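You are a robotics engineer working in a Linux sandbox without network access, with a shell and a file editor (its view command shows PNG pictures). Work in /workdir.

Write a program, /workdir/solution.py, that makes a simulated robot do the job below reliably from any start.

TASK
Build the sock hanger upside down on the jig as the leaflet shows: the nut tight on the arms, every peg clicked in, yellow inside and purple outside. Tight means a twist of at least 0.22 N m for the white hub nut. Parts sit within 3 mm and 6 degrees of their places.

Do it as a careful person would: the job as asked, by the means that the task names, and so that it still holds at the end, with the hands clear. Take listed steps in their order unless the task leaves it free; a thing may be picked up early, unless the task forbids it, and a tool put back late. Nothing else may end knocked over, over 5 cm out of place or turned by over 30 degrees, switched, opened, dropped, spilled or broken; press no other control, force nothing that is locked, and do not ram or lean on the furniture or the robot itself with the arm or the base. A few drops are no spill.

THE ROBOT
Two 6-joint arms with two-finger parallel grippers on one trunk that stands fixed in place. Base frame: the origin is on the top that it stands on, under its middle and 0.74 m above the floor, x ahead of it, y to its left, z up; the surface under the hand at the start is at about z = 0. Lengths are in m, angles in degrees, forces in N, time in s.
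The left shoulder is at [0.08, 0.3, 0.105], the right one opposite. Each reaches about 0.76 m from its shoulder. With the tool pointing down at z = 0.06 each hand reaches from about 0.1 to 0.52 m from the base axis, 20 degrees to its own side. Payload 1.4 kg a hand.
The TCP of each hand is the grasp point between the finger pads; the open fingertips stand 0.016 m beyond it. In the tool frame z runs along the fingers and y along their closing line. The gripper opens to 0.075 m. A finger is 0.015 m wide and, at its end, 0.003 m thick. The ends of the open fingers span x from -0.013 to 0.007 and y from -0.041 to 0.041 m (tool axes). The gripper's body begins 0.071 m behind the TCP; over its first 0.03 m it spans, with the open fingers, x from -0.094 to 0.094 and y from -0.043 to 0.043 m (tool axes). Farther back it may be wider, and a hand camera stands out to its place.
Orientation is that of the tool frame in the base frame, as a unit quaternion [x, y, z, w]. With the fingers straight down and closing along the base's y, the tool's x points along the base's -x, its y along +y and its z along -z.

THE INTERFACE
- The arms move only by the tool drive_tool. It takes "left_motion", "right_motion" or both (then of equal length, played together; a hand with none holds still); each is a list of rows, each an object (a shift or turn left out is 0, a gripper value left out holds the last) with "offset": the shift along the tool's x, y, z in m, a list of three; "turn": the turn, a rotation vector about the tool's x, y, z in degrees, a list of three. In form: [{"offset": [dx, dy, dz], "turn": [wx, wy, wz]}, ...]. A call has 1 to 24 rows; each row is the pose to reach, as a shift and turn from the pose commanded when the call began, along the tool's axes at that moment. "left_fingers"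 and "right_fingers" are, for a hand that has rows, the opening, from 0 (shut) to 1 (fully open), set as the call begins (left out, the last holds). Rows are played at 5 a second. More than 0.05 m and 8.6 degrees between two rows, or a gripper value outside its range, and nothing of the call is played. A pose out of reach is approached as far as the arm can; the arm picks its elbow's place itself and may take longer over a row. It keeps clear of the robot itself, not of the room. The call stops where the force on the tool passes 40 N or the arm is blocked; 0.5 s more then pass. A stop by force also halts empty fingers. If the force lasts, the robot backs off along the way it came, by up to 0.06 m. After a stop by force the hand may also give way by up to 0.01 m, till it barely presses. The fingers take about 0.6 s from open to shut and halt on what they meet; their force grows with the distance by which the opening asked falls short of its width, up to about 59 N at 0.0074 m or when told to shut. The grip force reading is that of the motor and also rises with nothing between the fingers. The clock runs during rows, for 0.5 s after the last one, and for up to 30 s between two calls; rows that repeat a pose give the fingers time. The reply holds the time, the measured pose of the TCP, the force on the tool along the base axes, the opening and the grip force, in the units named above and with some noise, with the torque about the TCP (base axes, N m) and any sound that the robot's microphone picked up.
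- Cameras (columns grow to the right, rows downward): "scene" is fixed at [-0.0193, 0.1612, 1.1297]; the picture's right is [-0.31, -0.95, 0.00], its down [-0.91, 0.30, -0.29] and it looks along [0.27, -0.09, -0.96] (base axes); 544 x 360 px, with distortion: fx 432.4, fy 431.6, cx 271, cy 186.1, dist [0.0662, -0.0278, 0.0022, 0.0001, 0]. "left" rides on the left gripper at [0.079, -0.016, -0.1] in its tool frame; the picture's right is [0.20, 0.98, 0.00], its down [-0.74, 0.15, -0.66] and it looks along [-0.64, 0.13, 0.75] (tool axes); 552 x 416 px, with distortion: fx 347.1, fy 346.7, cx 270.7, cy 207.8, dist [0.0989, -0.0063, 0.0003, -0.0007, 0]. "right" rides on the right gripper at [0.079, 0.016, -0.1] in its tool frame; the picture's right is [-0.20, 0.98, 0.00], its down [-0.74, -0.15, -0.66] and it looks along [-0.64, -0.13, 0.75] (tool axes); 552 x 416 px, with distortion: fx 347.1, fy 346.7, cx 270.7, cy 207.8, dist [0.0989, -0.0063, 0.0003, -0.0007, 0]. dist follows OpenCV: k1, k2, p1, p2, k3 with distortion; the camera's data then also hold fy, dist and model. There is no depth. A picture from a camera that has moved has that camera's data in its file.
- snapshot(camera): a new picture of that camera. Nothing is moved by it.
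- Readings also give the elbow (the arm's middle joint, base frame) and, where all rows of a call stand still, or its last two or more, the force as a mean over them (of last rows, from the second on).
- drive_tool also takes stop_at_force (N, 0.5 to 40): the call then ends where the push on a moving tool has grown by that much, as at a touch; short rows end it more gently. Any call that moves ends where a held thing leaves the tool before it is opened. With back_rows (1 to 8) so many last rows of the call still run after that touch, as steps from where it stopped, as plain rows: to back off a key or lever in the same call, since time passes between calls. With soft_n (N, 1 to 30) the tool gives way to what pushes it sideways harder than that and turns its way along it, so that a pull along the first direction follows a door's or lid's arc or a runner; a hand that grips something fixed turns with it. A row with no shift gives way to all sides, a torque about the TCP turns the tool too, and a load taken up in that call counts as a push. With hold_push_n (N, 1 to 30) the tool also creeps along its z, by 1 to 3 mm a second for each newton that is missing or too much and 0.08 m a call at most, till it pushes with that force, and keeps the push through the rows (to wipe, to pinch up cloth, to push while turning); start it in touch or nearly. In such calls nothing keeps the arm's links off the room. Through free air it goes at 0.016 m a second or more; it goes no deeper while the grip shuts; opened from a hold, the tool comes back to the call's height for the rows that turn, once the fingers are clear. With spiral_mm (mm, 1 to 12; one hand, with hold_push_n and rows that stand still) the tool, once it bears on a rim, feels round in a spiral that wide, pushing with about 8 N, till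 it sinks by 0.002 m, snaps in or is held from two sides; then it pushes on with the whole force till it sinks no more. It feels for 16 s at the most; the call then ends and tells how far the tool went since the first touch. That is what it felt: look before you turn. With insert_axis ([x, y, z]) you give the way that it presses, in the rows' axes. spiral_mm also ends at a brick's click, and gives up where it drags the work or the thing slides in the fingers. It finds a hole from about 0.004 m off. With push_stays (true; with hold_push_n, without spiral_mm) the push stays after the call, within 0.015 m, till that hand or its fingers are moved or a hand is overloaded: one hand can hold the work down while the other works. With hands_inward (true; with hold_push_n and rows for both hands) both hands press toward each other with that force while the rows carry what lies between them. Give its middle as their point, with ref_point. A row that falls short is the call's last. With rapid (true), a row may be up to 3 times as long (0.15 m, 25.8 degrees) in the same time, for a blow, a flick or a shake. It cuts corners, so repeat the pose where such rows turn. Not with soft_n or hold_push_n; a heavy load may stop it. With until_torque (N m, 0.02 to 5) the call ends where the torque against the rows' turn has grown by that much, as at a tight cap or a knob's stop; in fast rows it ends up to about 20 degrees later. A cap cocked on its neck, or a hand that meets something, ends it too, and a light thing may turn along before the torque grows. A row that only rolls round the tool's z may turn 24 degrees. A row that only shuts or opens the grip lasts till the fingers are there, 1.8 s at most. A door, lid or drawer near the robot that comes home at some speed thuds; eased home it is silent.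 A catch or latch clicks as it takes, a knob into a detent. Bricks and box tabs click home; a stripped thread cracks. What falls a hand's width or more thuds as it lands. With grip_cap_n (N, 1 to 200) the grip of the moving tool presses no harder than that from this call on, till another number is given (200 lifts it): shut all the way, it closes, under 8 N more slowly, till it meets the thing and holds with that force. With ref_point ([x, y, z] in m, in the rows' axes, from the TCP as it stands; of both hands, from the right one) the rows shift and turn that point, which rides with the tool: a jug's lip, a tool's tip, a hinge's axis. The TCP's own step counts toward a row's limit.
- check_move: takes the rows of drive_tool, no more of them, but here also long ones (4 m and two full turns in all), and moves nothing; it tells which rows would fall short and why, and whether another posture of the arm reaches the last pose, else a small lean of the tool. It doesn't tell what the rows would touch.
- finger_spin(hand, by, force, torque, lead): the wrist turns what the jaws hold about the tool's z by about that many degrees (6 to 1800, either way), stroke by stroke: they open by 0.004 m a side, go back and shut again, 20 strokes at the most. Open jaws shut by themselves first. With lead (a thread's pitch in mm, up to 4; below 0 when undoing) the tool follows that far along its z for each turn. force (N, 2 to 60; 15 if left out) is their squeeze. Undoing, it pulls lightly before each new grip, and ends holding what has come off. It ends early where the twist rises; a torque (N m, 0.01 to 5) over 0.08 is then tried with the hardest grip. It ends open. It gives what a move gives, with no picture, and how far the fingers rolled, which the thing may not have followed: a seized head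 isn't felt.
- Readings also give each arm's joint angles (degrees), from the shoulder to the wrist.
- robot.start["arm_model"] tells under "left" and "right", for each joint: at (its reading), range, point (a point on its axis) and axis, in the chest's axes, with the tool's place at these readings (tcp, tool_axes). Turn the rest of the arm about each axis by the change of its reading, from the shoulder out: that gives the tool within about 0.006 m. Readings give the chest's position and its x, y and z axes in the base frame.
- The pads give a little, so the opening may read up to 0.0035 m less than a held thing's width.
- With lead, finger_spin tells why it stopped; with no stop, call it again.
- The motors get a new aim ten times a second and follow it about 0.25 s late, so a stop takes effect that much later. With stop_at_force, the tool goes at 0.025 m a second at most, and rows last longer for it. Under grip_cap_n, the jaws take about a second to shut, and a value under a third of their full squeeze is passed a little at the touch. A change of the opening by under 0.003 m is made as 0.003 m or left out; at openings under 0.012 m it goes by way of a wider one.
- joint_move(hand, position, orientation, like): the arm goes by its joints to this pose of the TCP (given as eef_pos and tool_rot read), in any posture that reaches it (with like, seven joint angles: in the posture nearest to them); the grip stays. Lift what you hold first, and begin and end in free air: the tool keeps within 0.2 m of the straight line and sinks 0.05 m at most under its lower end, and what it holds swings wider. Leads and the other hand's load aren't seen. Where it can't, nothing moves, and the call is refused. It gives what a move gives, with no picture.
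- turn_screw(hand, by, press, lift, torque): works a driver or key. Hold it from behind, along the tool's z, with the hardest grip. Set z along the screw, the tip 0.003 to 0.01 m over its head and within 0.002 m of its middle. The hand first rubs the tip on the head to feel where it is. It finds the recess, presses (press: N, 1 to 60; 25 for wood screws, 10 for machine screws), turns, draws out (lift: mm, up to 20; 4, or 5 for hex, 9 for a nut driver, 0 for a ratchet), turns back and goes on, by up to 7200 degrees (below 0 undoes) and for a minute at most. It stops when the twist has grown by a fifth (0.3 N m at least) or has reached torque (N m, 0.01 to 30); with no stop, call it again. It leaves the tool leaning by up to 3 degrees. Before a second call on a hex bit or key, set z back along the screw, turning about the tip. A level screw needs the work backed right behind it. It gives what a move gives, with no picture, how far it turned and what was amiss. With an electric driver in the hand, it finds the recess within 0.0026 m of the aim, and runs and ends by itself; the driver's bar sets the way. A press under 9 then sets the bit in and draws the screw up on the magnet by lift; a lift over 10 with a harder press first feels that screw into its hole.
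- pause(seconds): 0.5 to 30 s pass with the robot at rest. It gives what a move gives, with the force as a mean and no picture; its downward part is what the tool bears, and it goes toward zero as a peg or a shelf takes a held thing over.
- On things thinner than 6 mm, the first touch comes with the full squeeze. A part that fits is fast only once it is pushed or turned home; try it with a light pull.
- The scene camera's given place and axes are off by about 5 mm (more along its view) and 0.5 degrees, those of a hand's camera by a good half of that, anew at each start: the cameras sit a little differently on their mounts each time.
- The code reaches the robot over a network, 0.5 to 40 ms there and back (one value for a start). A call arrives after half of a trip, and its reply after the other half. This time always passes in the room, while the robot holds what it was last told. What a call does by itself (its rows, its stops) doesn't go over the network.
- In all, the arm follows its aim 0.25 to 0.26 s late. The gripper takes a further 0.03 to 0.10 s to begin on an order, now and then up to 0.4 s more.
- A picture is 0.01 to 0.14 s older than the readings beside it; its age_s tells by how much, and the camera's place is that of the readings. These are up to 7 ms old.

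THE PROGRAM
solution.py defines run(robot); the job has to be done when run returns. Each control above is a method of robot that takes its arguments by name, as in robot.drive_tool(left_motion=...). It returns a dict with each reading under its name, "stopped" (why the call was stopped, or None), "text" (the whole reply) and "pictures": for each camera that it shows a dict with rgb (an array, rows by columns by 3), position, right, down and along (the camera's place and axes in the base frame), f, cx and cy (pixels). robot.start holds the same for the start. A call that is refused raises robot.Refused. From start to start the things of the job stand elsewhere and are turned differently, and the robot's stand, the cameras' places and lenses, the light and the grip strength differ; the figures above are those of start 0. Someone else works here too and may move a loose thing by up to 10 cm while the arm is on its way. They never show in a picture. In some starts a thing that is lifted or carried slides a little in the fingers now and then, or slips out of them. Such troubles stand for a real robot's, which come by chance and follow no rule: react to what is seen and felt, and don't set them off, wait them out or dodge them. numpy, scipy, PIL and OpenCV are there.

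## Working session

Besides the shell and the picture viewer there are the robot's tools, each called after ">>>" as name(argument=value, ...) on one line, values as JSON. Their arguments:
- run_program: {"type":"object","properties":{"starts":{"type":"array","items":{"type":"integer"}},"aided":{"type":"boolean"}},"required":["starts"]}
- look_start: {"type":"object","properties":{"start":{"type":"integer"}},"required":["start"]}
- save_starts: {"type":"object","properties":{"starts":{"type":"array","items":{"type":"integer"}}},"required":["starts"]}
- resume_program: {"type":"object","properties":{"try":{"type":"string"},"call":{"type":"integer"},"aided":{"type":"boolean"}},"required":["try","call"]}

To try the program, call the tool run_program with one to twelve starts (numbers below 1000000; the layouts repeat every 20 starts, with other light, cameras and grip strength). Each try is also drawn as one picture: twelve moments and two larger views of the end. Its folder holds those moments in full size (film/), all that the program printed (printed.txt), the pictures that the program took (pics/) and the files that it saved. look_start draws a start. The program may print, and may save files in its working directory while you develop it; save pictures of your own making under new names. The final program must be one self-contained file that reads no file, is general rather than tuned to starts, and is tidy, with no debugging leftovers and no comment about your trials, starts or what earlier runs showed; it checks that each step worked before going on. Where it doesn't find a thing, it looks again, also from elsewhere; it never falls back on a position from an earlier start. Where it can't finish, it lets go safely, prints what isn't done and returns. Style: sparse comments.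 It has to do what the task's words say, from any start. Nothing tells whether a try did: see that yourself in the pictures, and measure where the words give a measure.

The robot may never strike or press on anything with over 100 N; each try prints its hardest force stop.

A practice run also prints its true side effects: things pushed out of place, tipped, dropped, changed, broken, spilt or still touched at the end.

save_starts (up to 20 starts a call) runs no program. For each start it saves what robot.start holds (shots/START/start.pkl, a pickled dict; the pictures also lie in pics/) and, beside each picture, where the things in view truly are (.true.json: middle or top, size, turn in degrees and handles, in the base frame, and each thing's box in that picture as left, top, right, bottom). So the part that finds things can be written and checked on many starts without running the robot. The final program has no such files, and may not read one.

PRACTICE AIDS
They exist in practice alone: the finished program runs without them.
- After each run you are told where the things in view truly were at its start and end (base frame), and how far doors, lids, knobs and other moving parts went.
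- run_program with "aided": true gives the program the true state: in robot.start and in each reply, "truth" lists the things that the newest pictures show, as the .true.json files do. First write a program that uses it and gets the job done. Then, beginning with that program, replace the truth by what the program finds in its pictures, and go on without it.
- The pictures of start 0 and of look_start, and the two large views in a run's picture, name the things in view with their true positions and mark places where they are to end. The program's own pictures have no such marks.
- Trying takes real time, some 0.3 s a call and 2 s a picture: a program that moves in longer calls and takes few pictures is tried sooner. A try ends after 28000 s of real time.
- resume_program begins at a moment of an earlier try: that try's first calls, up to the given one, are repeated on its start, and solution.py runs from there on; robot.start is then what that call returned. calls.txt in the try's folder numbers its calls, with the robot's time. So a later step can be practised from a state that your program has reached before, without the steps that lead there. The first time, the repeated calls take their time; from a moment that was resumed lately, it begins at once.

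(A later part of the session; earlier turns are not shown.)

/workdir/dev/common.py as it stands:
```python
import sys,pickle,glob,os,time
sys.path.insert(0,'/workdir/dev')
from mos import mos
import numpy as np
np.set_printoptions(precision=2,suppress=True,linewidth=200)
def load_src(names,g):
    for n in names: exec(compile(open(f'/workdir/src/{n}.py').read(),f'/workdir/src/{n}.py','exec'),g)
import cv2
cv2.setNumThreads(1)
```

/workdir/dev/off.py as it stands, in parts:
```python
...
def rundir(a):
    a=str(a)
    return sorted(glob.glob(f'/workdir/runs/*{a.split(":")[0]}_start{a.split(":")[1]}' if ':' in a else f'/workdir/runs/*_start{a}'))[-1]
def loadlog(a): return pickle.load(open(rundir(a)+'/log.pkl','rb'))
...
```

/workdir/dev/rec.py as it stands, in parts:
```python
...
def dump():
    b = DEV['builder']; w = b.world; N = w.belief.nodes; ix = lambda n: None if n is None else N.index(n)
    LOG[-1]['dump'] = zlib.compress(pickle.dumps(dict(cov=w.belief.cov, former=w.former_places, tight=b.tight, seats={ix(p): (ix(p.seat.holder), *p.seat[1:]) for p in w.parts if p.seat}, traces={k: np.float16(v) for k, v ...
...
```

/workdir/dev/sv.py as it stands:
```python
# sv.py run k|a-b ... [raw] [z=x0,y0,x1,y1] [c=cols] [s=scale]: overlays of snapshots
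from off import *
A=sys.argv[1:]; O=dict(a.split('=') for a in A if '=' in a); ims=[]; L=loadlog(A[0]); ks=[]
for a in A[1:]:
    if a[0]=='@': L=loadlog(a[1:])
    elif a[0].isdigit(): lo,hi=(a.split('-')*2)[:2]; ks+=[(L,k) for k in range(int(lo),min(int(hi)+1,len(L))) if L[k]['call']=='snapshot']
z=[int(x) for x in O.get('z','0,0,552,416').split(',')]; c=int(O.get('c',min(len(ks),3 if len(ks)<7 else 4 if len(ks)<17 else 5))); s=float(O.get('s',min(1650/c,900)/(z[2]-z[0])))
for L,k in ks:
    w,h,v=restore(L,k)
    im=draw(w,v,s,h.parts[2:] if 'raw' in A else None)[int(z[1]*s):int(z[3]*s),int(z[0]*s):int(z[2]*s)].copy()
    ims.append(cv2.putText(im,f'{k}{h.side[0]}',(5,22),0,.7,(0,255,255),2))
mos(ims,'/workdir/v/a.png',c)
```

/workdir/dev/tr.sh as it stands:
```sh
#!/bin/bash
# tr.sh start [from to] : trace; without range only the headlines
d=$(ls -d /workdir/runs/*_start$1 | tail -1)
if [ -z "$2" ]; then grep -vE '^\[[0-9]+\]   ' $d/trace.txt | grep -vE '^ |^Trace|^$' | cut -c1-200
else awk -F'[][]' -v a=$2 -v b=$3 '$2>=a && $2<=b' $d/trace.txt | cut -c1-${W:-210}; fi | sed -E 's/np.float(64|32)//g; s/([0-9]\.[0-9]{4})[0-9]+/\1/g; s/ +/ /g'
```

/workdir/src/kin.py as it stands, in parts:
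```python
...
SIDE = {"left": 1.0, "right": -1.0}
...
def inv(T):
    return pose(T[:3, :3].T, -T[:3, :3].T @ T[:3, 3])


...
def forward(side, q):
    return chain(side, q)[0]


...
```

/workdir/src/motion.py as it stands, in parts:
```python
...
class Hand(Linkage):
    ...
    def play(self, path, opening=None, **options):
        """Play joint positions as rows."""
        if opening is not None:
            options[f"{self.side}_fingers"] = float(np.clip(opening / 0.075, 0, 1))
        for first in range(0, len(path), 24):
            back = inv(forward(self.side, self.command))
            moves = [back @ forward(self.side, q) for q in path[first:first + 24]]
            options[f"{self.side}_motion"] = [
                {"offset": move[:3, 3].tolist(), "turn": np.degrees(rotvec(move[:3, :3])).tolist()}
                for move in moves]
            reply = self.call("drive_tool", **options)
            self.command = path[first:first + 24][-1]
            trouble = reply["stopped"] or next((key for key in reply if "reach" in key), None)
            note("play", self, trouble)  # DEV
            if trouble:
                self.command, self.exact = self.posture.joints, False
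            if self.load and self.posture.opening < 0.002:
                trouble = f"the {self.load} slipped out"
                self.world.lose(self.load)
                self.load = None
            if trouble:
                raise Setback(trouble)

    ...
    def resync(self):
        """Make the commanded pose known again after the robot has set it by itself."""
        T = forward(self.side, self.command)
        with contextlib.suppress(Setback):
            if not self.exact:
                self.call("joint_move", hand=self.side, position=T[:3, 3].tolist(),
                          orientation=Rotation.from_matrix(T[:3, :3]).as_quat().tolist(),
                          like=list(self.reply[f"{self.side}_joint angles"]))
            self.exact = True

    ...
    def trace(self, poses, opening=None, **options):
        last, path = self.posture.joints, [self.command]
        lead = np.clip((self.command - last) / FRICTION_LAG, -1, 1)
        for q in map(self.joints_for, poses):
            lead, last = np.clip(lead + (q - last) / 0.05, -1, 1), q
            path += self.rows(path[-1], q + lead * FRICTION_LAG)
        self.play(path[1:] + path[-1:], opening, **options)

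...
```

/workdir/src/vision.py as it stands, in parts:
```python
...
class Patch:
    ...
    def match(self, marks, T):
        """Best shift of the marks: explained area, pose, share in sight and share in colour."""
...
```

View /workdir/v/a.png

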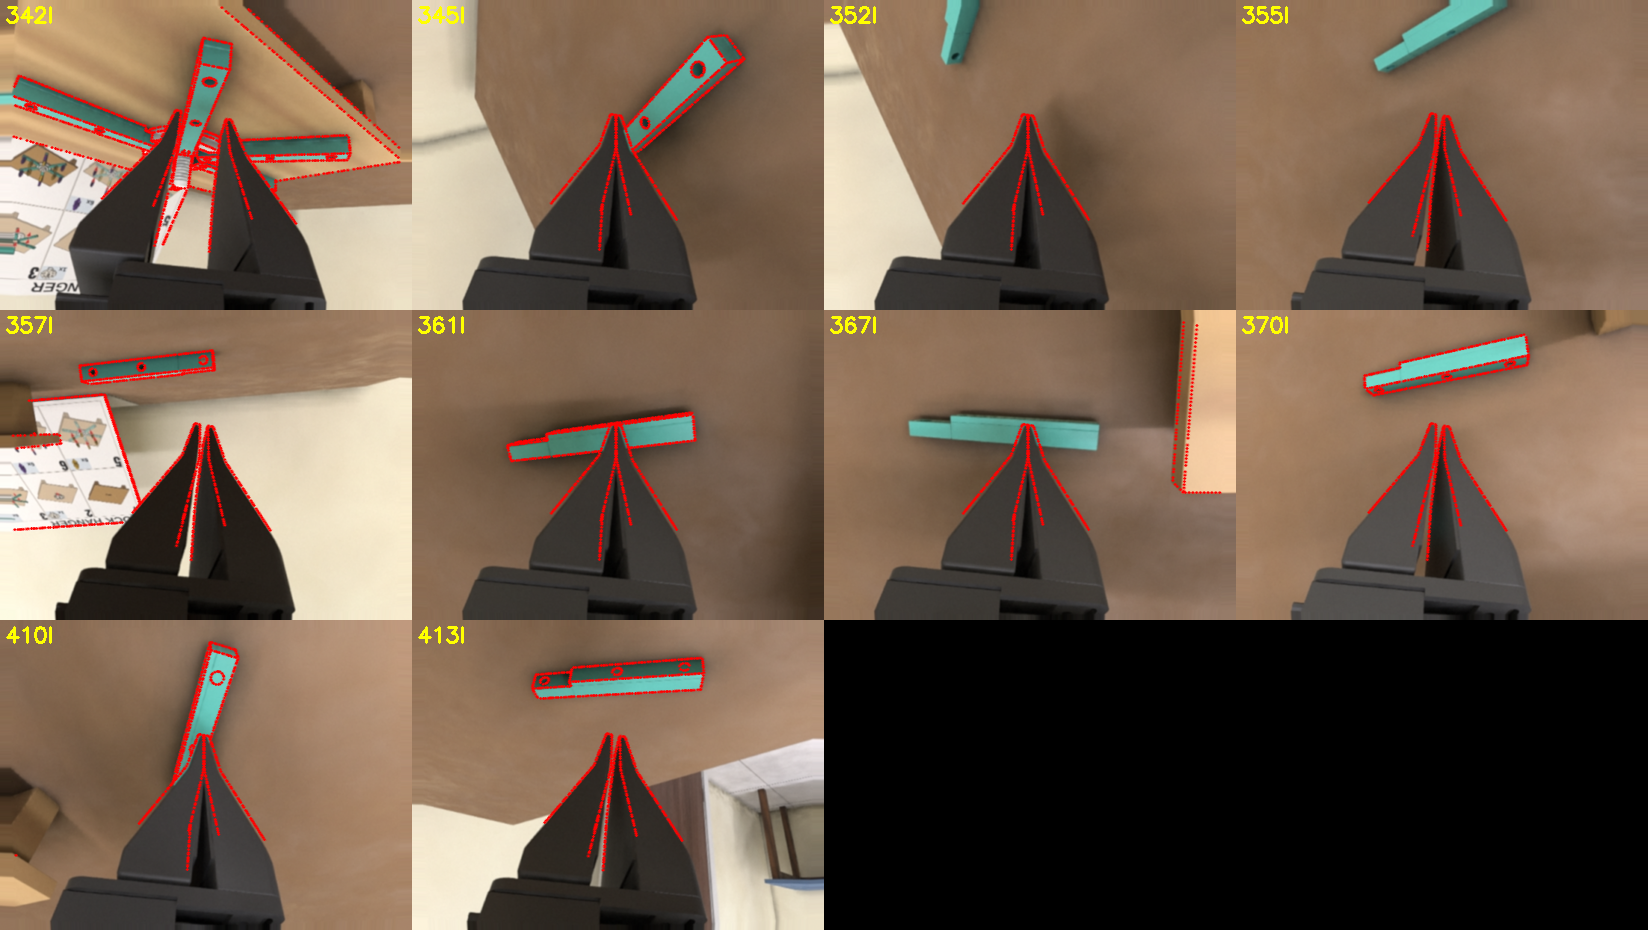

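```bash
cd /workdir/dev && ./tr.sh 0 | grep -v "search\|gripped" | cut -c1-150 | awk '/MARK/{f=1} f' | head -75; grep -n "passe\|blocked" ../runs/023_start0/trace.txt | cut -c1-220 | head -5
```

```text
[358] MARK
[368] stroke 150 False False 0.0259
[375] stroke 150 False False 0.0251
[382] stroke 150 False False 0.0243
[389] stroke 150 False False 0.0234
[397] stroke 150 False False 0.0225
[405] stroke 150 False False 0.0218
[412] stroke 150 False False 0.0210
[419] stroke 150 False False 0.0202
[426] stroke 150 False False 0.0194
[433] stroke 150 False False 0.0186
[440] stroke 150 False False 0.0179
[447] stroke 150 False False 0.0172
[454] stroke 150 False False 0.0163
[461] stroke 150 False False 0.0155
[469] stroke 150 False True 0.0150
[478] torques [0. 0.18 0.29 0.38 0.47 0.51 0.58]
[482] stroke 150 True True 0.0152
[486] tight 0.0170
[486] SETBACK the nut binds above the arms ['screw']
[497] stroke 165 False True 0.0148
[507] torques [0. 0.13 0.05 0.32 0.48 0.74]
[511] stroke 165 True True 0.0148
[515] tight 0.0151
[515] PICK yellow peg [ 0.32 -0.29 0.04] right cost 1.865 w 0.0155 at [ 0. 0. 34.] lean 20 21 to [ 0.34 -0.03 0.09] tilt 0 1 True cpu 77
[519] gone purple peg 0.1164
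[527] PUT yellow peg [ 0.32 -0.29 0.06] right cost 1.361 w 0.0152 at [ 0.05 -0. 34.5 ] lean 20 21 to [ 0.34 -0.03 0.09] tilt 1 1 True cpu 78
[538] down 0 [-2.94 0.97 9.94]
[541] down 0.005 [-2.67 0.91 9.99]
[547] click 32 0 -0.0005
[550] down 0.008 [-2.44 0.98 9.91]
[556] click 32 0 -0.0003
[557] SETBACK the yellow peg does not go in ['install', 'set_down']
[557] PUT yellow peg [ 0.34 -0.03 0.13] right cost 3.036 w 0.0152 at [-0.17 -0.07 34.32] lean 22 22 to [0.27 0.09 0.08] tilt 2 1 True cpu 80
[568] down 0 [-0.5 -0.69 7.28]
[572] click 20 1 -0.0070
[575] PICK yellow peg [ 0.27 -0.34 0.04] right cost 2.686 w 0.0118 at [ 0. 0. 36.] lean 20 20 to [ 0.34 -0.03 0.08] tilt 0 1 True cpu 81
[586] PUT yellow peg [ 0.28 -0.34 0.06] right cost 1.427 w 0.011 at [ 0.76 -0.08 36.82] lean 20 20 to [ 0.34 -0.03 0.08] tilt 0 1 True cpu 82
[598] down 0 [-1.97 -0.03 9.22]
[601] down 0.005 [-1.8 0.15 9.21]
[607] click 32 0 -0.0005
[610] down 0.008 [-1.75 0.39 9.29]
[616] click 32 0 -0.0006
[617] SETBACK the yellow peg does not go in ['install', 'set_down']
[617] PUT yellow peg [ 0.34 -0.03 0.13] right cost 7.787 w 0.011 at [ 0.93 -0.23 37.06] lean 21 20 to [ 0.32 -0.29 0.02] tilt 2 0 False cpu 84
[628] down 0 [-0.85 0.56 0.39]
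[631] PICK yellow peg [ 0.32 -0.29 0.04] right cost 2.051 w 0.0155 at [ 0. 0. 34.] lean 20 21 to [0.41 0.01 0.08] tilt 1 1 True cpu 85
[642] PUT yellow peg [ 0.32 -0.29 0.06] right cost 1.447 w 0.0152 at [ 0.05 0.1 34.35] lean 20 21 to [0.41 0.01 0.08] tilt 1 1 True cpu 86
[653] down 0 [-2.37 0.22 9.8 ]
[656] down 0.005 [-2.19 0.44 9.86]
[662] click 32 0 -0.0007
[665] down 0.008 [-1.88 0.57 9.79]
[671] click 32 0 -0.0008
[672] SETBACK the yellow peg does not go in ['install', 'set_down']
[672] PUT yellow peg [0.41 0.01 0.13] right cost 3.48 w 0.0152 at [ 0.19 1.02 33.76] lean 21 21 to [0.41 0.01 0.08] tilt 2 1 True cpu 87
[683] down 0 [-2.3 0.04 10.15]
[686] down 0.005 [-2.27 0.07 10.29]
[692] click 32 0 -0.0005
[695] down 0.008 [0.22 0.21 7.89]
[698] SETBACK stopped in row 2 (right hand): the force on the tool passed its limit at 40 N (the readings are from after the stop); the commanded pose
[698] PUT yellow peg [0.41 0.01 0.11] right cost 4.68 w 0.0152 at [ 0.2 1.8 33.22] lean 20 19 to [ 0.32 -0.29 0.02] tilt 1 0 False cpu 89
[699] SETBACK stopped in row 7 (right hand): the force on the tool passed its limit at 47 N (the readings are from after the stop); the commanded pose
[699] PUT yellow peg [ 0.41 -0.01 0.12] right cost 8.594 w 0.0152 at [ 0.2 1.8 33.22] lean 39 19 to [0.27 0.01 0.08] tilt 23 0 True cpu 89
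[709] down 0 [ 0.28 -0.15 5.91]
[712] click 14 1 -0.0052
[715] PICK yellow peg [ 0.32 -0.24 0.04] right cost 1.825 w 0.0155 at [ 0. 0. 34.] lean 20 21 to [ 0.34 -0.03 0.08] tilt 0 1 True cpu 90
[726] PUT yellow peg [ 0.32 -0.24 0.06] right cost 1.3 w 0.0152 at [ 0.06 0.42 34.06] lean 20 20 to [ 0.34 -0.03 0.08] tilt 1 1 True cpu 91
[735] down 0 [-0.32 0.59 6.79]
[739] click 20 1 -0.0063
[742] PICK yellow peg [ 0.28 -0.24 0.04] right cost 3.581 w 0.0118 at [ 0. 0. 36.] lean 30 30 to [0.41 0.09 0.08] tilt 0 0 True cpu 92
[752] PUT yellow peg [ 0.28 -0.24 0.06] right cost 6.562 w 0.011 at [-0.11 0.36 36.46] lean 30 27 to [ 0.32 -0.29 0.02] tilt 3 0 False cpu 93
[760] down 0 [ 2.04 0.24 -1.24]
[763] PICK yellow peg [ 0.32 -0.29 0.04] right cost 2.791 w 0.0118 at [ 0. 0. 36.] lean 30 30 to [0.41 0.09 0.08] tilt 0 0 True cpu 94
[775] PUT yellow peg [ 0.32 -0.29 0.06] right cost 1.889 w 0.011 at [ 0.57 0.01 36.45] lean 30 35 to [0.41 0.09 0.08] tilt 5 0 True cpu 94
[777] slip 0.391 0.5772 ((0.0075), 7.6560)
810:[698]    r 1220 tcp [410.3    5.08 123.83] lag [-30.92 -28.87 -70.25] F [-1.0, 1.7, -0.4] M [0.01, -0.02, -0.02] w 0.0152 58.9 stopped in row 2 (right hand): the force on the tool passed its limit at 40 N (the readin
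811:[698] SETBACK stopped in row 2 (right hand): the force on the tool passed its limit at 40 N (the readings are from after the stop); the commanded pose is now the measured one ['install', 'set_down', 'insert', 'click'
813:[699]    r 1222 tcp [409.29 -18.95 129.57] lag [ -90.76 -269.16  -53.99] F [-6.5, -1.3, -3.7] M [-0.02, -0.02, -0.08] w 0.0152 59.1 stopped in row 7 (right hand): the force on the tool passed its limit at 47 N (the r
814:[699] SETBACK stopped in row 7 (right hand): the force on the tool passed its limit at 47 N (the readings are from after the stop); the commanded pose is now the measured one ['install', 'set_down', 'hover', 'travel'
1036:[881]    l 1495 tcp [414.53  -3.65 140.22] lag [-133.02  104.99 -142.8 ] F [0.2, -0.4, 1.1] M [0.02, 0.04, 0.04] w 0.011 58.7 stopped in row 3 (left hand): the arm was blocked; the commanded pose is now the measured
```

```bash
cd /workdir/dev && W=200 ./tr.sh 0 527 550; python3 sv.py 023:0 527-541 590-598 c=4 z=140,60,400,260
```

```text
[527] look blo 97 s88 r5 x3|yel* 71 s90 r10 x2 +5pegs
[527] PUT yellow peg [ 0.32 -0.29 0.06] right cost 1.361 w 0.0152 at [ 0.05 -0. 34.5 ] lean 20 21 to [ 0.34 -0.03 0.09] tilt 1 1 True cpu 78
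[528] r 946.8 tcp [330.22 -30.59 147.88] lag [ 4.09 -1.99 -2.16] F [-1.5, -2.6, -2.1] M [0.02, 0.01, 0.03] w 0.0152 58.7 
[529] look arm 97 s62 r13 x5|arm 94 s41 r9 x1|arm 97 s48 r11 x1|blo 98 s95 r5 x0|nut 80 s77 r5 x0|yel* 67 s91 r5 x1 +0pegs
[530] r 948.1 tcp [331.31 -31.26 138.53] lag [ 3.37 -1.52 -2.35] F [0.2, -0.5, -0.6] M [-0.03, 0.03, -0.02] w 0.0152 59.6 
[531] look arm 92 s62 r4 x6|arm 92 s44 r3 x4|arm 97 s46 r3 x13|blo 98 s92 r5 x0|nut 75 s91 r4 x4|yel* 71 s90 r5 x1 +0pegs
[532] r 951.1 tcp [332.54 -31.91 136.05] lag [ 1.83 -0.16 0.06] F [-3.4, -3.4, -3.9] M [0.06, -0.04, -0.05] w 0.0152 58.9 settle [ 1.85 -0.24 0.14]
[533] r 953.8 tcp [332.01 -31.26 135.95] lag [ 2.73 -1.26 0.16] F [-1.0, -0.3, -1.0] M [0.01, -0.04, 0.06] w 0.0152 59.2 settle [ 2.38 -0.9 0.25]
[534] r 956.5 tcp [332.89 -31.17 134.75] lag [ 1.74 -1.13 1.39] F [0.8, 0.0, 0.4] M [0.01, -0.01, 0.0] w 0.0152 59.1 settle [ 1.5 -0.98 1.45]
[535] r 959.2 tcp [331.88 -31.13 135.44] lag [ 2.94 -1.54 0.72] F [-0.6, -0.4, -0.9] M [0.01, 0.03, 0.02] w 0.0152 58.9 settle [ 2.5 -1.02 0.75]
[536] r 960.9 tcp [331.98 -31.74 133.42] lag [ 2.81 -1.48 -9.75] F [0.9, 1.5, 6.1] M [-0.07, 0.06, -0.03] w 0.0152 59.1 
[537] r 963.4 tcp [331.56 -31.5 133.71] lag [ 1.75 -2.22 -9.18] F [1.0, 2.4, 5.6] M [-0.02, 0.05, 0.08] w 0.0152 59 
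[538] look arm 92 s59 r4 x2|arm 94 s45 r3 x1|arm 97 s45 r3 x0|blo 98 s91 r5 x1|hub 83 s26 r4 x8|nut 75 s89 r4 x1|yel* 71 s90 r4 x0 +0pegs
[538] down 0 [-2.94 0.97 9.94]
[539] r 965.2 tcp [331.46 -31.73 132.98] lag [ 3.44 -0.95 -11.31] F [-0.2, 0.3, 4.9] M [-0.03, 0.07, 0.0] w 0.0152 59.1 
[540] r 970.5 tcp [331.86 -31.47 133.26] lag [ 1.06 -1.7 -9.19] F [-2.1, -3.9, -0.7] M [-0.01, -0.04, -0.02] w 0.0152 59.5 
[541] look arm 91 s59 r4 x6|arm 93 s43 r3 x4|arm 98 s45 r3 x6|blo 98 s91 r5 x0|hub 83 s26 r4 x3|nut 77 s89 r4 x1|yel* 71 s90 r4 x0 +0pegs
[541] down 0.005 [-2.67 0.91 9.99]
[542] r 971.7 tcp [330.55 -31.47 132.3 ] lag [-11.18 -9.03 -31.52] F [3.0, 1.7, 14.3] M [0.0, 0.0, -0.03] w 0.0152 59 
[543] r 972.6 tcp [329.73 -31.31 131.77] lag [-20.87 -16.63 -46.52] F [1.5, -0.2, 19.0] M [0.01, -0.12, 0.01] w 0.0152 58.7 
[544] r 973.6 tcp [328.5 -33.35 127.93] lag [-30.7 -22.67 -56.89] F [-0.8, -0.9, 22.5] M [0.06, -0.22, 0.0] w 0.0152 58.5 
[545] r 974.5 tcp [327.37 -33.46 125.09] lag [-42.11 -32.98 -66.89] F [2.2, 0.7, 29.9] M [0.11, -0.25, 0.02] w 0.0152 59 
[546] r 975.4 tcp [327.33 -34.11 124.64] lag [-55.11 -42.01 -77.44] F [1.4, 0.6, 35.0] M [0.08, -0.4, -0.02] w 0.0152 59.2 
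[547] r 977.5 tcp [330.78 -31.03 132.82] lag [ -0.2 -1.8 -12.32] F [-0.4, -1.0, 3.5] M [-0.03, 0.01, 0.01] w 0.0152 58.8 
[547] click 32 0 -0.0005
[548] r 979 tcp [331.82 -31.13 133.15] lag [ 3.95 -0.52 -9.61] F [-2.4, -0.3, 1.5] M [0.0, -0.03, 0.0] w 0.0152 58.7 
[549] r 984.3 tcp [332.08 -30.77 133.3 ] lag [ 0.88 -2.48 -9.04] F [0.4, -0.1, 3.7] M [-0.05, 0.02, 0.02] w 0.0152 58.8 
[550] look arm 91 s59 r4 x23|arm 93 s42 r3 x5|arm 97 s45 r3 x9|blo 98 s91 r4 x0|hub 83 s25 r3 x2|nut 74 s89 r4 x3|yel* 71 s90 r4 x0 +0pegs
[550] down 0.008 [-2.44 0.98 9.91]
```

View /workdir/v/a.png

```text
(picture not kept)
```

```bash
cd /workdir/dev && cat > s1.py <<'E'
from off import *
import re
np.set_printoptions(precision=2,suppress=True,linewidth=200)
for st in (0,2,4,6,9):
    L=loadlog(f'023:{st}'); R={'l':[],'r':[]}; prev=-9; n={'l':[],'r':[]}
    for line in open(rundir(f'023:{st}')+'/trace.txt'):
        m=re.match(r'\[(\d+)\]\s+([lr]) .* settle \[(.*)\]',line)
        if m and int(m[1])<960:
            k=int(m[1]); e=L[k]; x=np.array(m[3].split(),float); R[m[2]].append(np.r_[e['cmd']-e['q'],x])
            if st==0 and k in (532,533,534,535,592,593,594,595,520,521,522,523): print(k,e['q'].round(),R[m[2]][-1])
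    for s in R:
        if R[s]: r=np.array(R[s]); print(st,s,len(r),'mean',r.mean(0),'sd',r.std(0))
    pickle.dump([{k:v for k,v in e.items() if k in('call','kw','cmd','q')}|{'r':{k:v for k,v in e.get('r',{}).items() if k not in('pictures','text')}} for e in L],open(f'/tmp/lite{st}.pkl','wb'))
E
python3 s1.py
```

```text
520 [  3.  -9. 126.  47.  92.   5.] [-0.35  0.05  0.09 -0.15 -0.14  0.39  0.19 -0.92 -0.56]
523 [  3.  -7. 127.  42.  92.   5.] [-0.34  0.09  0.13 -0.15 -0.1   0.08 -0.01 -0.93 -0.85]
532 [ 45.  19.  79.  69. 104.  45.] [-0.28 -0.04  0.06 -0.34 -0.14  0.02  1.85 -0.24  0.14]
533 [ 45.  19.  79.  69. 104.  45.] [-0.51  0.06 -0.1  -0.19 -0.23 -0.18  2.38 -0.9   0.25]
534 [ 45.  19.  79.  69. 104.  45.] [-0.4  -0.16 -0.08 -0.05 -0.23  0.03  1.5  -0.98  1.45]
535 [ 45.  19.  79.  69. 104.  45.] [-0.57 -0.01 -0.13 -0.17 -0.24 -0.09  2.5  -1.02  0.75]
592 [ 41.  20.  77.  72.  75. -46.] [-0.39 -0.01  0.13 -0.32 -0.17  0.21  1.56 -0.57 -0.38]
593 [ 41.  20.  77.  72.  76. -46.] [-0.39  0.05  0.11 -0.41 -0.28  0.09  1.8   0.02 -0.56]
594 [ 41.  20.  77.  71.  76. -46.] [-0.3  -0.03  0.12 -0.31 -0.27  0.09  1.12 -0.02 -0.2 ]
595 [ 41.  20.  78.  71.  76. -46.] [-0.29  0.06 -0.39  0.09 -0.18  0.09  1.4   0.02  1.52]
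0 l 69 mean [-0.07 -0.1   0.06 -0.07 -0.04 -0.07  0.26  0.09  0.43] sd [0.1  0.21 0.44 0.29 0.09 0.13 0.51 0.69 1.19]
0 r 52 mean [-0.22 -0.04  0.01 -0.15 -0.12  0.05  0.89 -0.36  0.32] sd [0.19 0.15 0.24 0.19 0.13 0.14 0.88 0.58 0.94]
2 l 46 mean [-0.01 -0.04 -0.06  0.01  0.01  0.06  0.14 -0.06  0.48] sd [0.1  0.16 0.32 0.21 0.1  0.12 0.68 0.47 1.15]
2 r 94 mean [ 0.05  0.   -0.19 -0.02  0.03  0.09  0.46  0.54  0.86] sd [0.13 0.25 0.35 0.29 0.13 0.16 0.39 0.52 1.66]
4 l 68 mean [ 0.05 -0.03 -0.08 -0.1  -0.08  0.05  0.13 -0.72  0.3 ] sd [0.09 0.13 0.19 0.3  0.47 0.12 0.74 1.13 1.56]
4 r 78 mean [-0.13  0.   -0.6   0.44 -0.28  0.    0.44  0.52  2.58] sd [0.1  0.15 0.39 0.33 0.16 0.11 0.51 0.42 1.51]
6 l 47 mean [ 0.   -0.19  0.22 -0.21 -0.03 -0.02  0.1  -0.17  0.55] sd [0.08 0.19 0.53 0.3  0.13 0.1  0.55 0.44 1.15]
6 r 3 mean [-0.03 -0.16  0.05  0.08 -0.02 -0.02 -0.1  -0.45 -0.17] sd [0.02 0.03 0.07 0.15 0.01 0.16 0.63 0.49 0.66]
9 l 46 mean [-0.02 -0.22  0.07  0.02 -0.01  0.02 -0.27  0.04  1.39] sd [0.09 0.23 0.59 0.41 0.13 0.13 0.72 0.57 1.7 ]
9 r 3 mean [ 0.   -0.1  -0.01 -0.05  0.01 -0.02  0.12  0.2   1.02] sd [0.03 0.07 0.12 0.24 0.08 0.1  0.46 0.21 0.57]
```

```bash
cd /workdir/dev && cat > s2.py <<'E'
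from off import *
import matplotlib; 
E
python3 -c "import matplotlib" 2>&1; cat > s2.py <<'E'
from off import *
import re
ims=[]
for st in (0,2,4):
  L=pickle.load(open(f'/tmp/lite{st}.pkl','rb'))
  for side in SIDE:
    im=np.full((170,1500,3),255,np.uint8)
    for y in range(-4,5): cv2.line(im,(0,85+20*y),(1500,85+20*y),(0,0,0) if y==0 else (225,)*3)
    for k,e in enumerate(L[:1000]):
        if e['call']=='joint_move' and e['kw']['hand']==side: cv2.line(im,(int(k*1.5),0),(int(k*1.5),170),(0,200,200) if e['r'] else (200,0,200))
        if e['call']=='drive_tool' and side+'_motion' in e['kw'] and e['r'].get('stopped'): cv2.line(im,(int(k*1.5),0),(int(k*1.5),40),(0,0,0))
    for line in open(rundir(f'023:{st}')+'/trace.txt'):
        m=re.match(r'\[(\d+)\]\s+([lr]) .* settle \[(.*)\]',line)
        if m and m[2]==side[0]:
            k=int(m[1]); e=L[k]; D=inv(forward(side,e['cmd']))@forward(side,e['q'])
            for v,c in zip(D[:3,3],((0,0,255),(0,160,0),(255,0,0))): cv2.circle(im,(int(k*1.5),int(85-v*20000)),2,c,-1)
    ims.append(cv2.putText(im,f'{st}{side}',(5,20),0,.6,(0,0,0)))
cv2.imwrite('../v/a.png',np.vstack(ims))
E
python3 s2.py
```

```text
Traceback (most recent call last):
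  File "<string>", line 1, in <module>
    import matplotlib
ModuleNotFoundError: No module named 'matplotlib'
```

View /workdir/v/a.png

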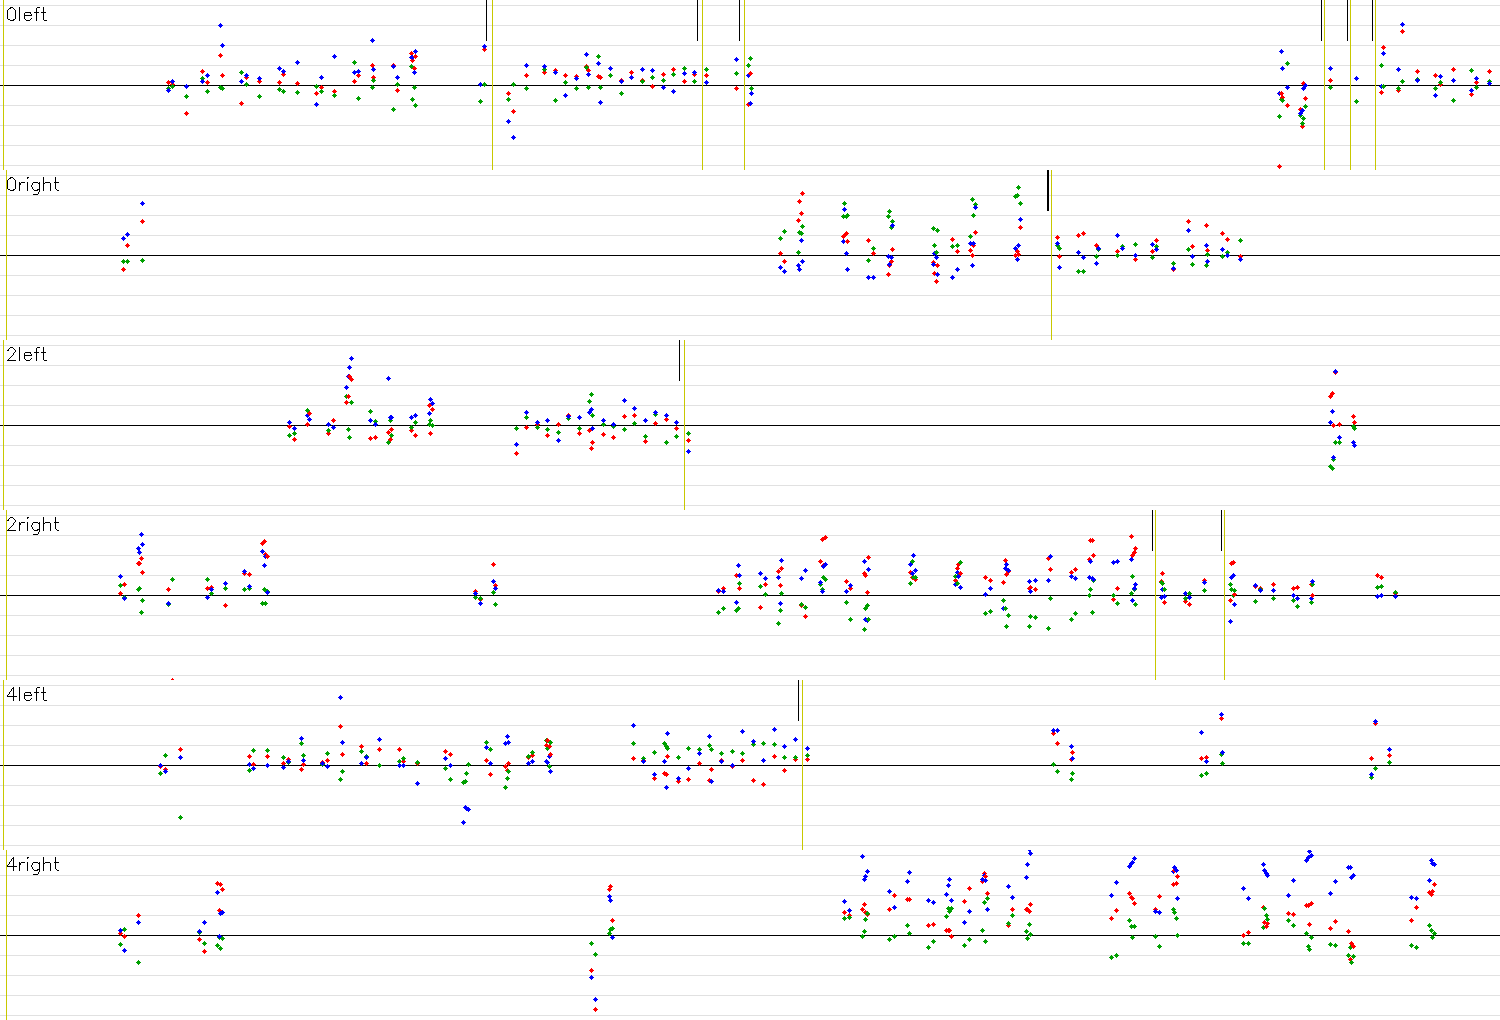

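```bash
cd /workdir/dev && W=170 ./tr.sh 0 695 698 | grep -v look; ./tr.sh 0 | grep -v "search\|gripped\|down 0.00" | sed 's/ cpu.*//; s/yellow peg/yp/' | cut -c1-140 | awk -F'[][]' '$2>=775 && $2<1250'; grep -h "stopped" ../runs/023_start{0,2,4}/trace.txt | grep -v SETB | sed 's/tcp.* w / /' | cut -c1-150 | head -14
```

```text
[695] down 0.008 [0.22 0.21 7.89]
[696] r 1218 tcp [408.48 4.88 126.53] lag [ -9.71 -10.66 -33.46] F [1.8, 1.9, 10.6] M [0.04, 0.01, 0.03] w 0.0152 59.5 
[697] r 1219 tcp [408.48 4.05 124.98] lag [-18.8 -18.52 -52.46] F [-0.8, -1.1, 13.1] M [0.12, -0.1, 0.02] w 0.0152 58.8 
[698] r 1220 tcp [410.3 5.08 123.83] lag [-30.92 -28.87 -70.25] F [-1.0, 1.7, -0.4] M [0.01, -0.02, -0.02] w 0.0152 58.9 stopped in row 2 (right hand): the force on
[698] SETBACK stopped in row 2 (right hand): the force on the tool passed its limit at 40 N (the readings are from after the stop); the commanded pose is now the measured
[698] PUT yellow peg [0.41 0.01 0.11] right cost 4.68 w 0.0152 at [ 0.2 1.8 33.22] lean 20 19 to [ 0.32 -0.29 0.02] tilt 1 0 False cpu 89
[775] PUT yp [ 0.32 -0.29 0.06] right cost 1.889 w 0.011 at [ 0.57 0.01 36.45] lean 30 35 to [0.41 0.09 0.08] tilt 5 0 True
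[777] slip 0.391 0.5772 ((0.0075), 7.6560)
[777] stale the yp has slid in the fingers
[777] PUT yp [0.41 0.09 0.13] right cost 6.555 w 0.011 at [-2.22 0.37 37.03] lean 35 27 to [ 0.32 -0.29 0.02] tilt 7 0 False
[785] down 0 [ 2.59 -0.11 -1.62]
[788] PICK yp [ 0.32 -0.29 0.04] right cost 2.805 w 0.0118 at [ 0. 0. 36.] lean 30 30 to [0.41 0.09 0.08] tilt 0 0 True
[799] PUT yp [ 0.32 -0.29 0.06] right cost 6.555 w 0.011 at [-0.38 0.38 37.16] lean 30 26 to [ 0.32 -0.24 0.02] tilt 3 0 False
[808] down 0 [ 2.28 0.15 -1.05]
[811] PICK yp [ 0.32 -0.24 0.04] right cost 2.861 w 0.0118 at [ 0. 0. 36.] lean 30 30 to [0.41 0.09 0.08] tilt 0 0 True
[822] PUT yp [ 0.32 -0.24 0.06] right cost 6.53 w 0.011 at [-1.17 0.21 36.83] lean 30 27 to [ 0.32 -0.29 0.02] tilt 3 0 False
[830] down 0 [1.26 0.23 7.72]
[833] PICK yp [ 0.32 -0.29 0.04] right cost 2.803 w 0.0118 at [ 0. 0. 36.] lean 30 30 to [0.41 0.09 0.08] tilt 0 0 True
[836] gone yp 0.1191
[837] stale the yp lies otherwise than thought
[840] DRAG False
[842] SETBACK the yp can't be reached ['install']
[842] DRAG False
[847] SETBACK the yp can't be reached ['install']
[847] PICK yp [ 0.23 -0.29 0.04] left cost 3.937 w 0.0118 at [ 0. 0. 36.] lean 40 40 to [0.41 0.01 0.08] tilt 0 1 True
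[862] PUT yp [ 0.23 -0.29 0.06] left cost 2.428 w 0.011 at [-2.08 1.27 40.43] lean 40 42 to [0.41 0.01 0.08] tilt 2 1 True
[873] down 0 [ 2.4 -4.16 8.93]
[881] SETBACK stopped in row 3 (left hand): the arm was blocked; the commanded pose is now the measured one ['install', 'set_down', 'insert'
[881] PUT yp [ 0.42 -0.01 0.12] left cost 4.173 w 0.011 at [-2.06 1.35 39.72] lean 43 40 to [0.41 0.01 0.08] tilt 3 1 True
[890] down 0 [ 3.82 -3.1 9.3 ]
[898] SETBACK stopped in row 3 (left hand): the arm was blocked; the commanded pose is now the measured one ['install', 'set_down', 'insert'
[898] PUT yp [ 0.42 -0. 0.12] left cost 6.134 w 0.011 at [-2.07 1.57 39.69] lean 43 40 to [0.41 0.01 0.08] tilt 3 1 True
[907] down 0 [ 3.58 -5.4 9.63]
[915] SETBACK stopped in row 3 (left hand): the arm was blocked; the commanded pose is now the measured one ['install', 'set_down', 'insert'
[915] PUT yp [ 0.42 -0.01 0.12] left cost 8.099 w 0.011 at [-2.07 1.68 39.71] lean 43 40 to [ 0.27 -0.24 0.02] tilt 3 0 False
[925] down 0 [-0.2 0.33 -0.13]
[928] PICK yp [ 0.27 -0.24 0.04] left cost 6.938 w 0.0118 at [ 0. 0. 36.] lean 30 30 to [0.41 0.01 0.08] tilt 0 1 True
[939] PUT yp [ 0.27 -0.24 0.06] left cost 5.258 w 0.011 at [-0.38 1.13 35.24] lean 30 30 to [0.48 0.27 0.01] tilt 0 0 False
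[949] PICK yp [0.47 0.27 0.03] left cost 1.638 w 0.0118 at [ 0. 0. 36.] lean 20 20 to [0.41 0.01 0.08] tilt 0 1 True
[964] PUT yp [0.47 0.27 0.05] left cost 0.6296 w 0.011 at [ 0.27 0.48 34.95] lean 19 19 to [0.37 0.45 0.01] tilt 0 0 False
[973] PICK yp [0.37 0.45 0.03] left cost 1.632 w 0.0118 at [ 0. 0. 36.] lean 20 20 to [0.41 0.01 0.08] tilt 0 1 True
[988] PUT yp [0.37 0.45 0.05] left cost 0.6854 w 0.011 at [-0.52 0.67 36.02] lean 20 20 to [0.42 0.3 0.01] tilt 0 0 False
[997] PICK yp [0.42 0.3 0.03] left cost 1.654 w 0.0118 at [ 0. 0. 36.] lean 20 20 to [0.41 0.01 0.08] tilt 0 1 True
[1012] PUT yp [0.41 0.3 0.05] left cost 0.6889 w 0.011 at [ 0.14 0.34 35.76] lean 20 20 to [0.37 0.25 0.01] tilt 0 0 False
[1021] PICK yp [0.37 0.25 0.03] left cost 1.621 w 0.0118 at [ 0. 0. 36.] lean 19 20 to [0.41 0.01 0.08] tilt 1 1 True
[1036] PUT yp [0.37 0.26 0.05] left cost 0.6831 w 0.011 at [ 0.13 0.33 35.9 ] lean 20 20 to [0.39 0.47 0.01] tilt 0 0 False
[1045] PICK yp [0.39 0.46 0.03] left cost 1.627 w 0.0118 at [ 0. 0. 36.] lean 19 20 to [0.41 0.01 0.08] tilt 1 1 True
[1060] SETBACK the yp does not stay as it is put ['install']
[1060] PUT yp [0.38 0.47 0.05] left cost 0.6412 w 0.011 at [ 0.58 0.4 35.94] lean 19 19 to [0.37 0.49 0.01] tilt 1 1 False
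[1069] gone yp 0.0
[1074] DRAG (array([-0.17, 0.1 , 0. ]), (0.4842))
[1086] DRAG (array([ 0.11, -0.11, 0. ]), (0.3433))
[1094] DRAG (array([ 0.04, -0.14, 0. ]), (0.3974))
[1108] DRAG (array([ 0.04, -0.14, 0. ]), (0.3556))
[1116] DRAG (array([-0.04, 0.14, 0. ]), (0.3556))
[1123] DRAG (array([-0.07, 0.13, 0. ]), (0.3487))
[1130] PICK yp [0.29 0.53 0.01] left cost 13.84 w 0.0118 at [ 5.35 -0. 35.03] lean 37 57 to [0.34 0.13 0.08] tilt 94 1 True
[1144] slip 0.333 0.634 ((0.0075), 0.9451)
[1144] PUT yp [0.3 0.51 0.02] left cost 2.532 w 0.011 at [ 5.49 0.56 42.7 ] lean 36 38 to [0.14 0.24 0.01] tilt 92 94 False
[1153] DRAG None
[1156] SETBACK the yp can't be reached ['install']
[1156] PICK yp [ 0.23 -0.19 0.04] left cost 1.857 w 0.0118 at [ 0. 0. 36.] lean 20 20 to [0.41 0.01 0.08] tilt 0 1 True
[1168] PUT yp [ 0.23 -0.19 0.06] left cost 0.9845 w 0.011 at [ 0.02 0.29 36.67] lean 20 19 to [0.41 0.01 0.08] tilt 1 1 True
[1176] down 0 [-0.39 0.27 9.64]
[1185] click 32 0 -0.0004
[1194] click 32 0 -0.0006
[1195] SETBACK the yp does not go in ['install', 'set_down']
[1195] PUT yp [0.41 0.01 0.13] left cost 2.978 w 0.011 at [-0.63 0.26 36.03] lean 20 19 to [0.41 0.01 0.08] tilt 1 1 True
[1203] down 0 [0.49 0.29 9.97]
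[1212] click 32 0 -0.0005
[1221] click 32 0 -0.0006
[1222] SETBACK the yp does not go in ['install', 'set_down']
[1222] PUT yp [0.41 0.01 0.13] left cost 4.984 w 0.011 at [-1.38 0.28 35.45] lean 20 19 to [0.41 0.01 0.08] tilt 1 1 True
[1230] down 0 [ 0.35 -0.49 10.51]
[1239] click 32 0 -0.0003
[1248] click 32 0 -0.0002
[1249] SETBACK the yp does not go in ['install', 'set_down']
[1249] PUT yp [0.41 0.01 0.13] left cost 6.922 w 0.011 at [-1.63 0.31 35.23] lean 20 19 to [ 0.22 -0.19 0.02] tilt 2 0 False
[324]    l 521  0.0385 0 stopped in row 2 (left hand): the held thing left the tool; the commanded pose is now the measured one {'stopped in row 2 (le
[465]    l 862.6  0.0315 15.2 stopped in row 13 (left hand): the torque grew by the amount asked; the commanded pose is now the measured one {'stopped
[493]    l 897.5  0.0319 16.7 stopped in row 3 (left hand): the torque grew by the amount asked; the commanded pose is now the measured one {'stopped 
[698]    r 1220  0.0152 58.9 stopped in row 2 (right hand): the force on the tool passed its limit at 40 N (the readings are from after the stop); the
[699]    r 1222  0.0152 59.1 stopped in row 7 (right hand): the force on the tool passed its limit at 47 N (the readings are from after the stop); the
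[881]    l 1495  0.011 58.7 stopped in row 3 (left hand): the arm was blocked; the commanded pose is now the measured one {'stops so far': '3, the har
[898]    l 1518  0.011 58.8 stopped in row 3 (left hand): the arm was blocked; the commanded pose is now the measured one {'stops so far': '4, the har
[915]    l 1543  0.011 59 stopped in row 3 (left hand): the arm was blocked; the commanded pose is now the measured one {'stops so far': '5, the harde
[453]    l 876.4  0.0315 11.1 stopped in row 21 (left hand): the torque grew by the amount asked; the commanded pose is now the measured one {'stopped
[768]    r 1383  0.0111 51.4 stopped in row 3 (right hand): the arm was blocked; the commanded pose is now the measured one {'stops so far': 1, 'stopp
[814]    r 1458  0.0111 51.4 stopped in row 3 (right hand): the arm was blocked; the commanded pose is now the measured one {'stops so far': 2, 'stopp
[532]    l 1019  0.0313 13.2 stopped in row 19 (left hand): the torque grew by the amount asked; the commanded pose is now the measured one {'stopped 
```

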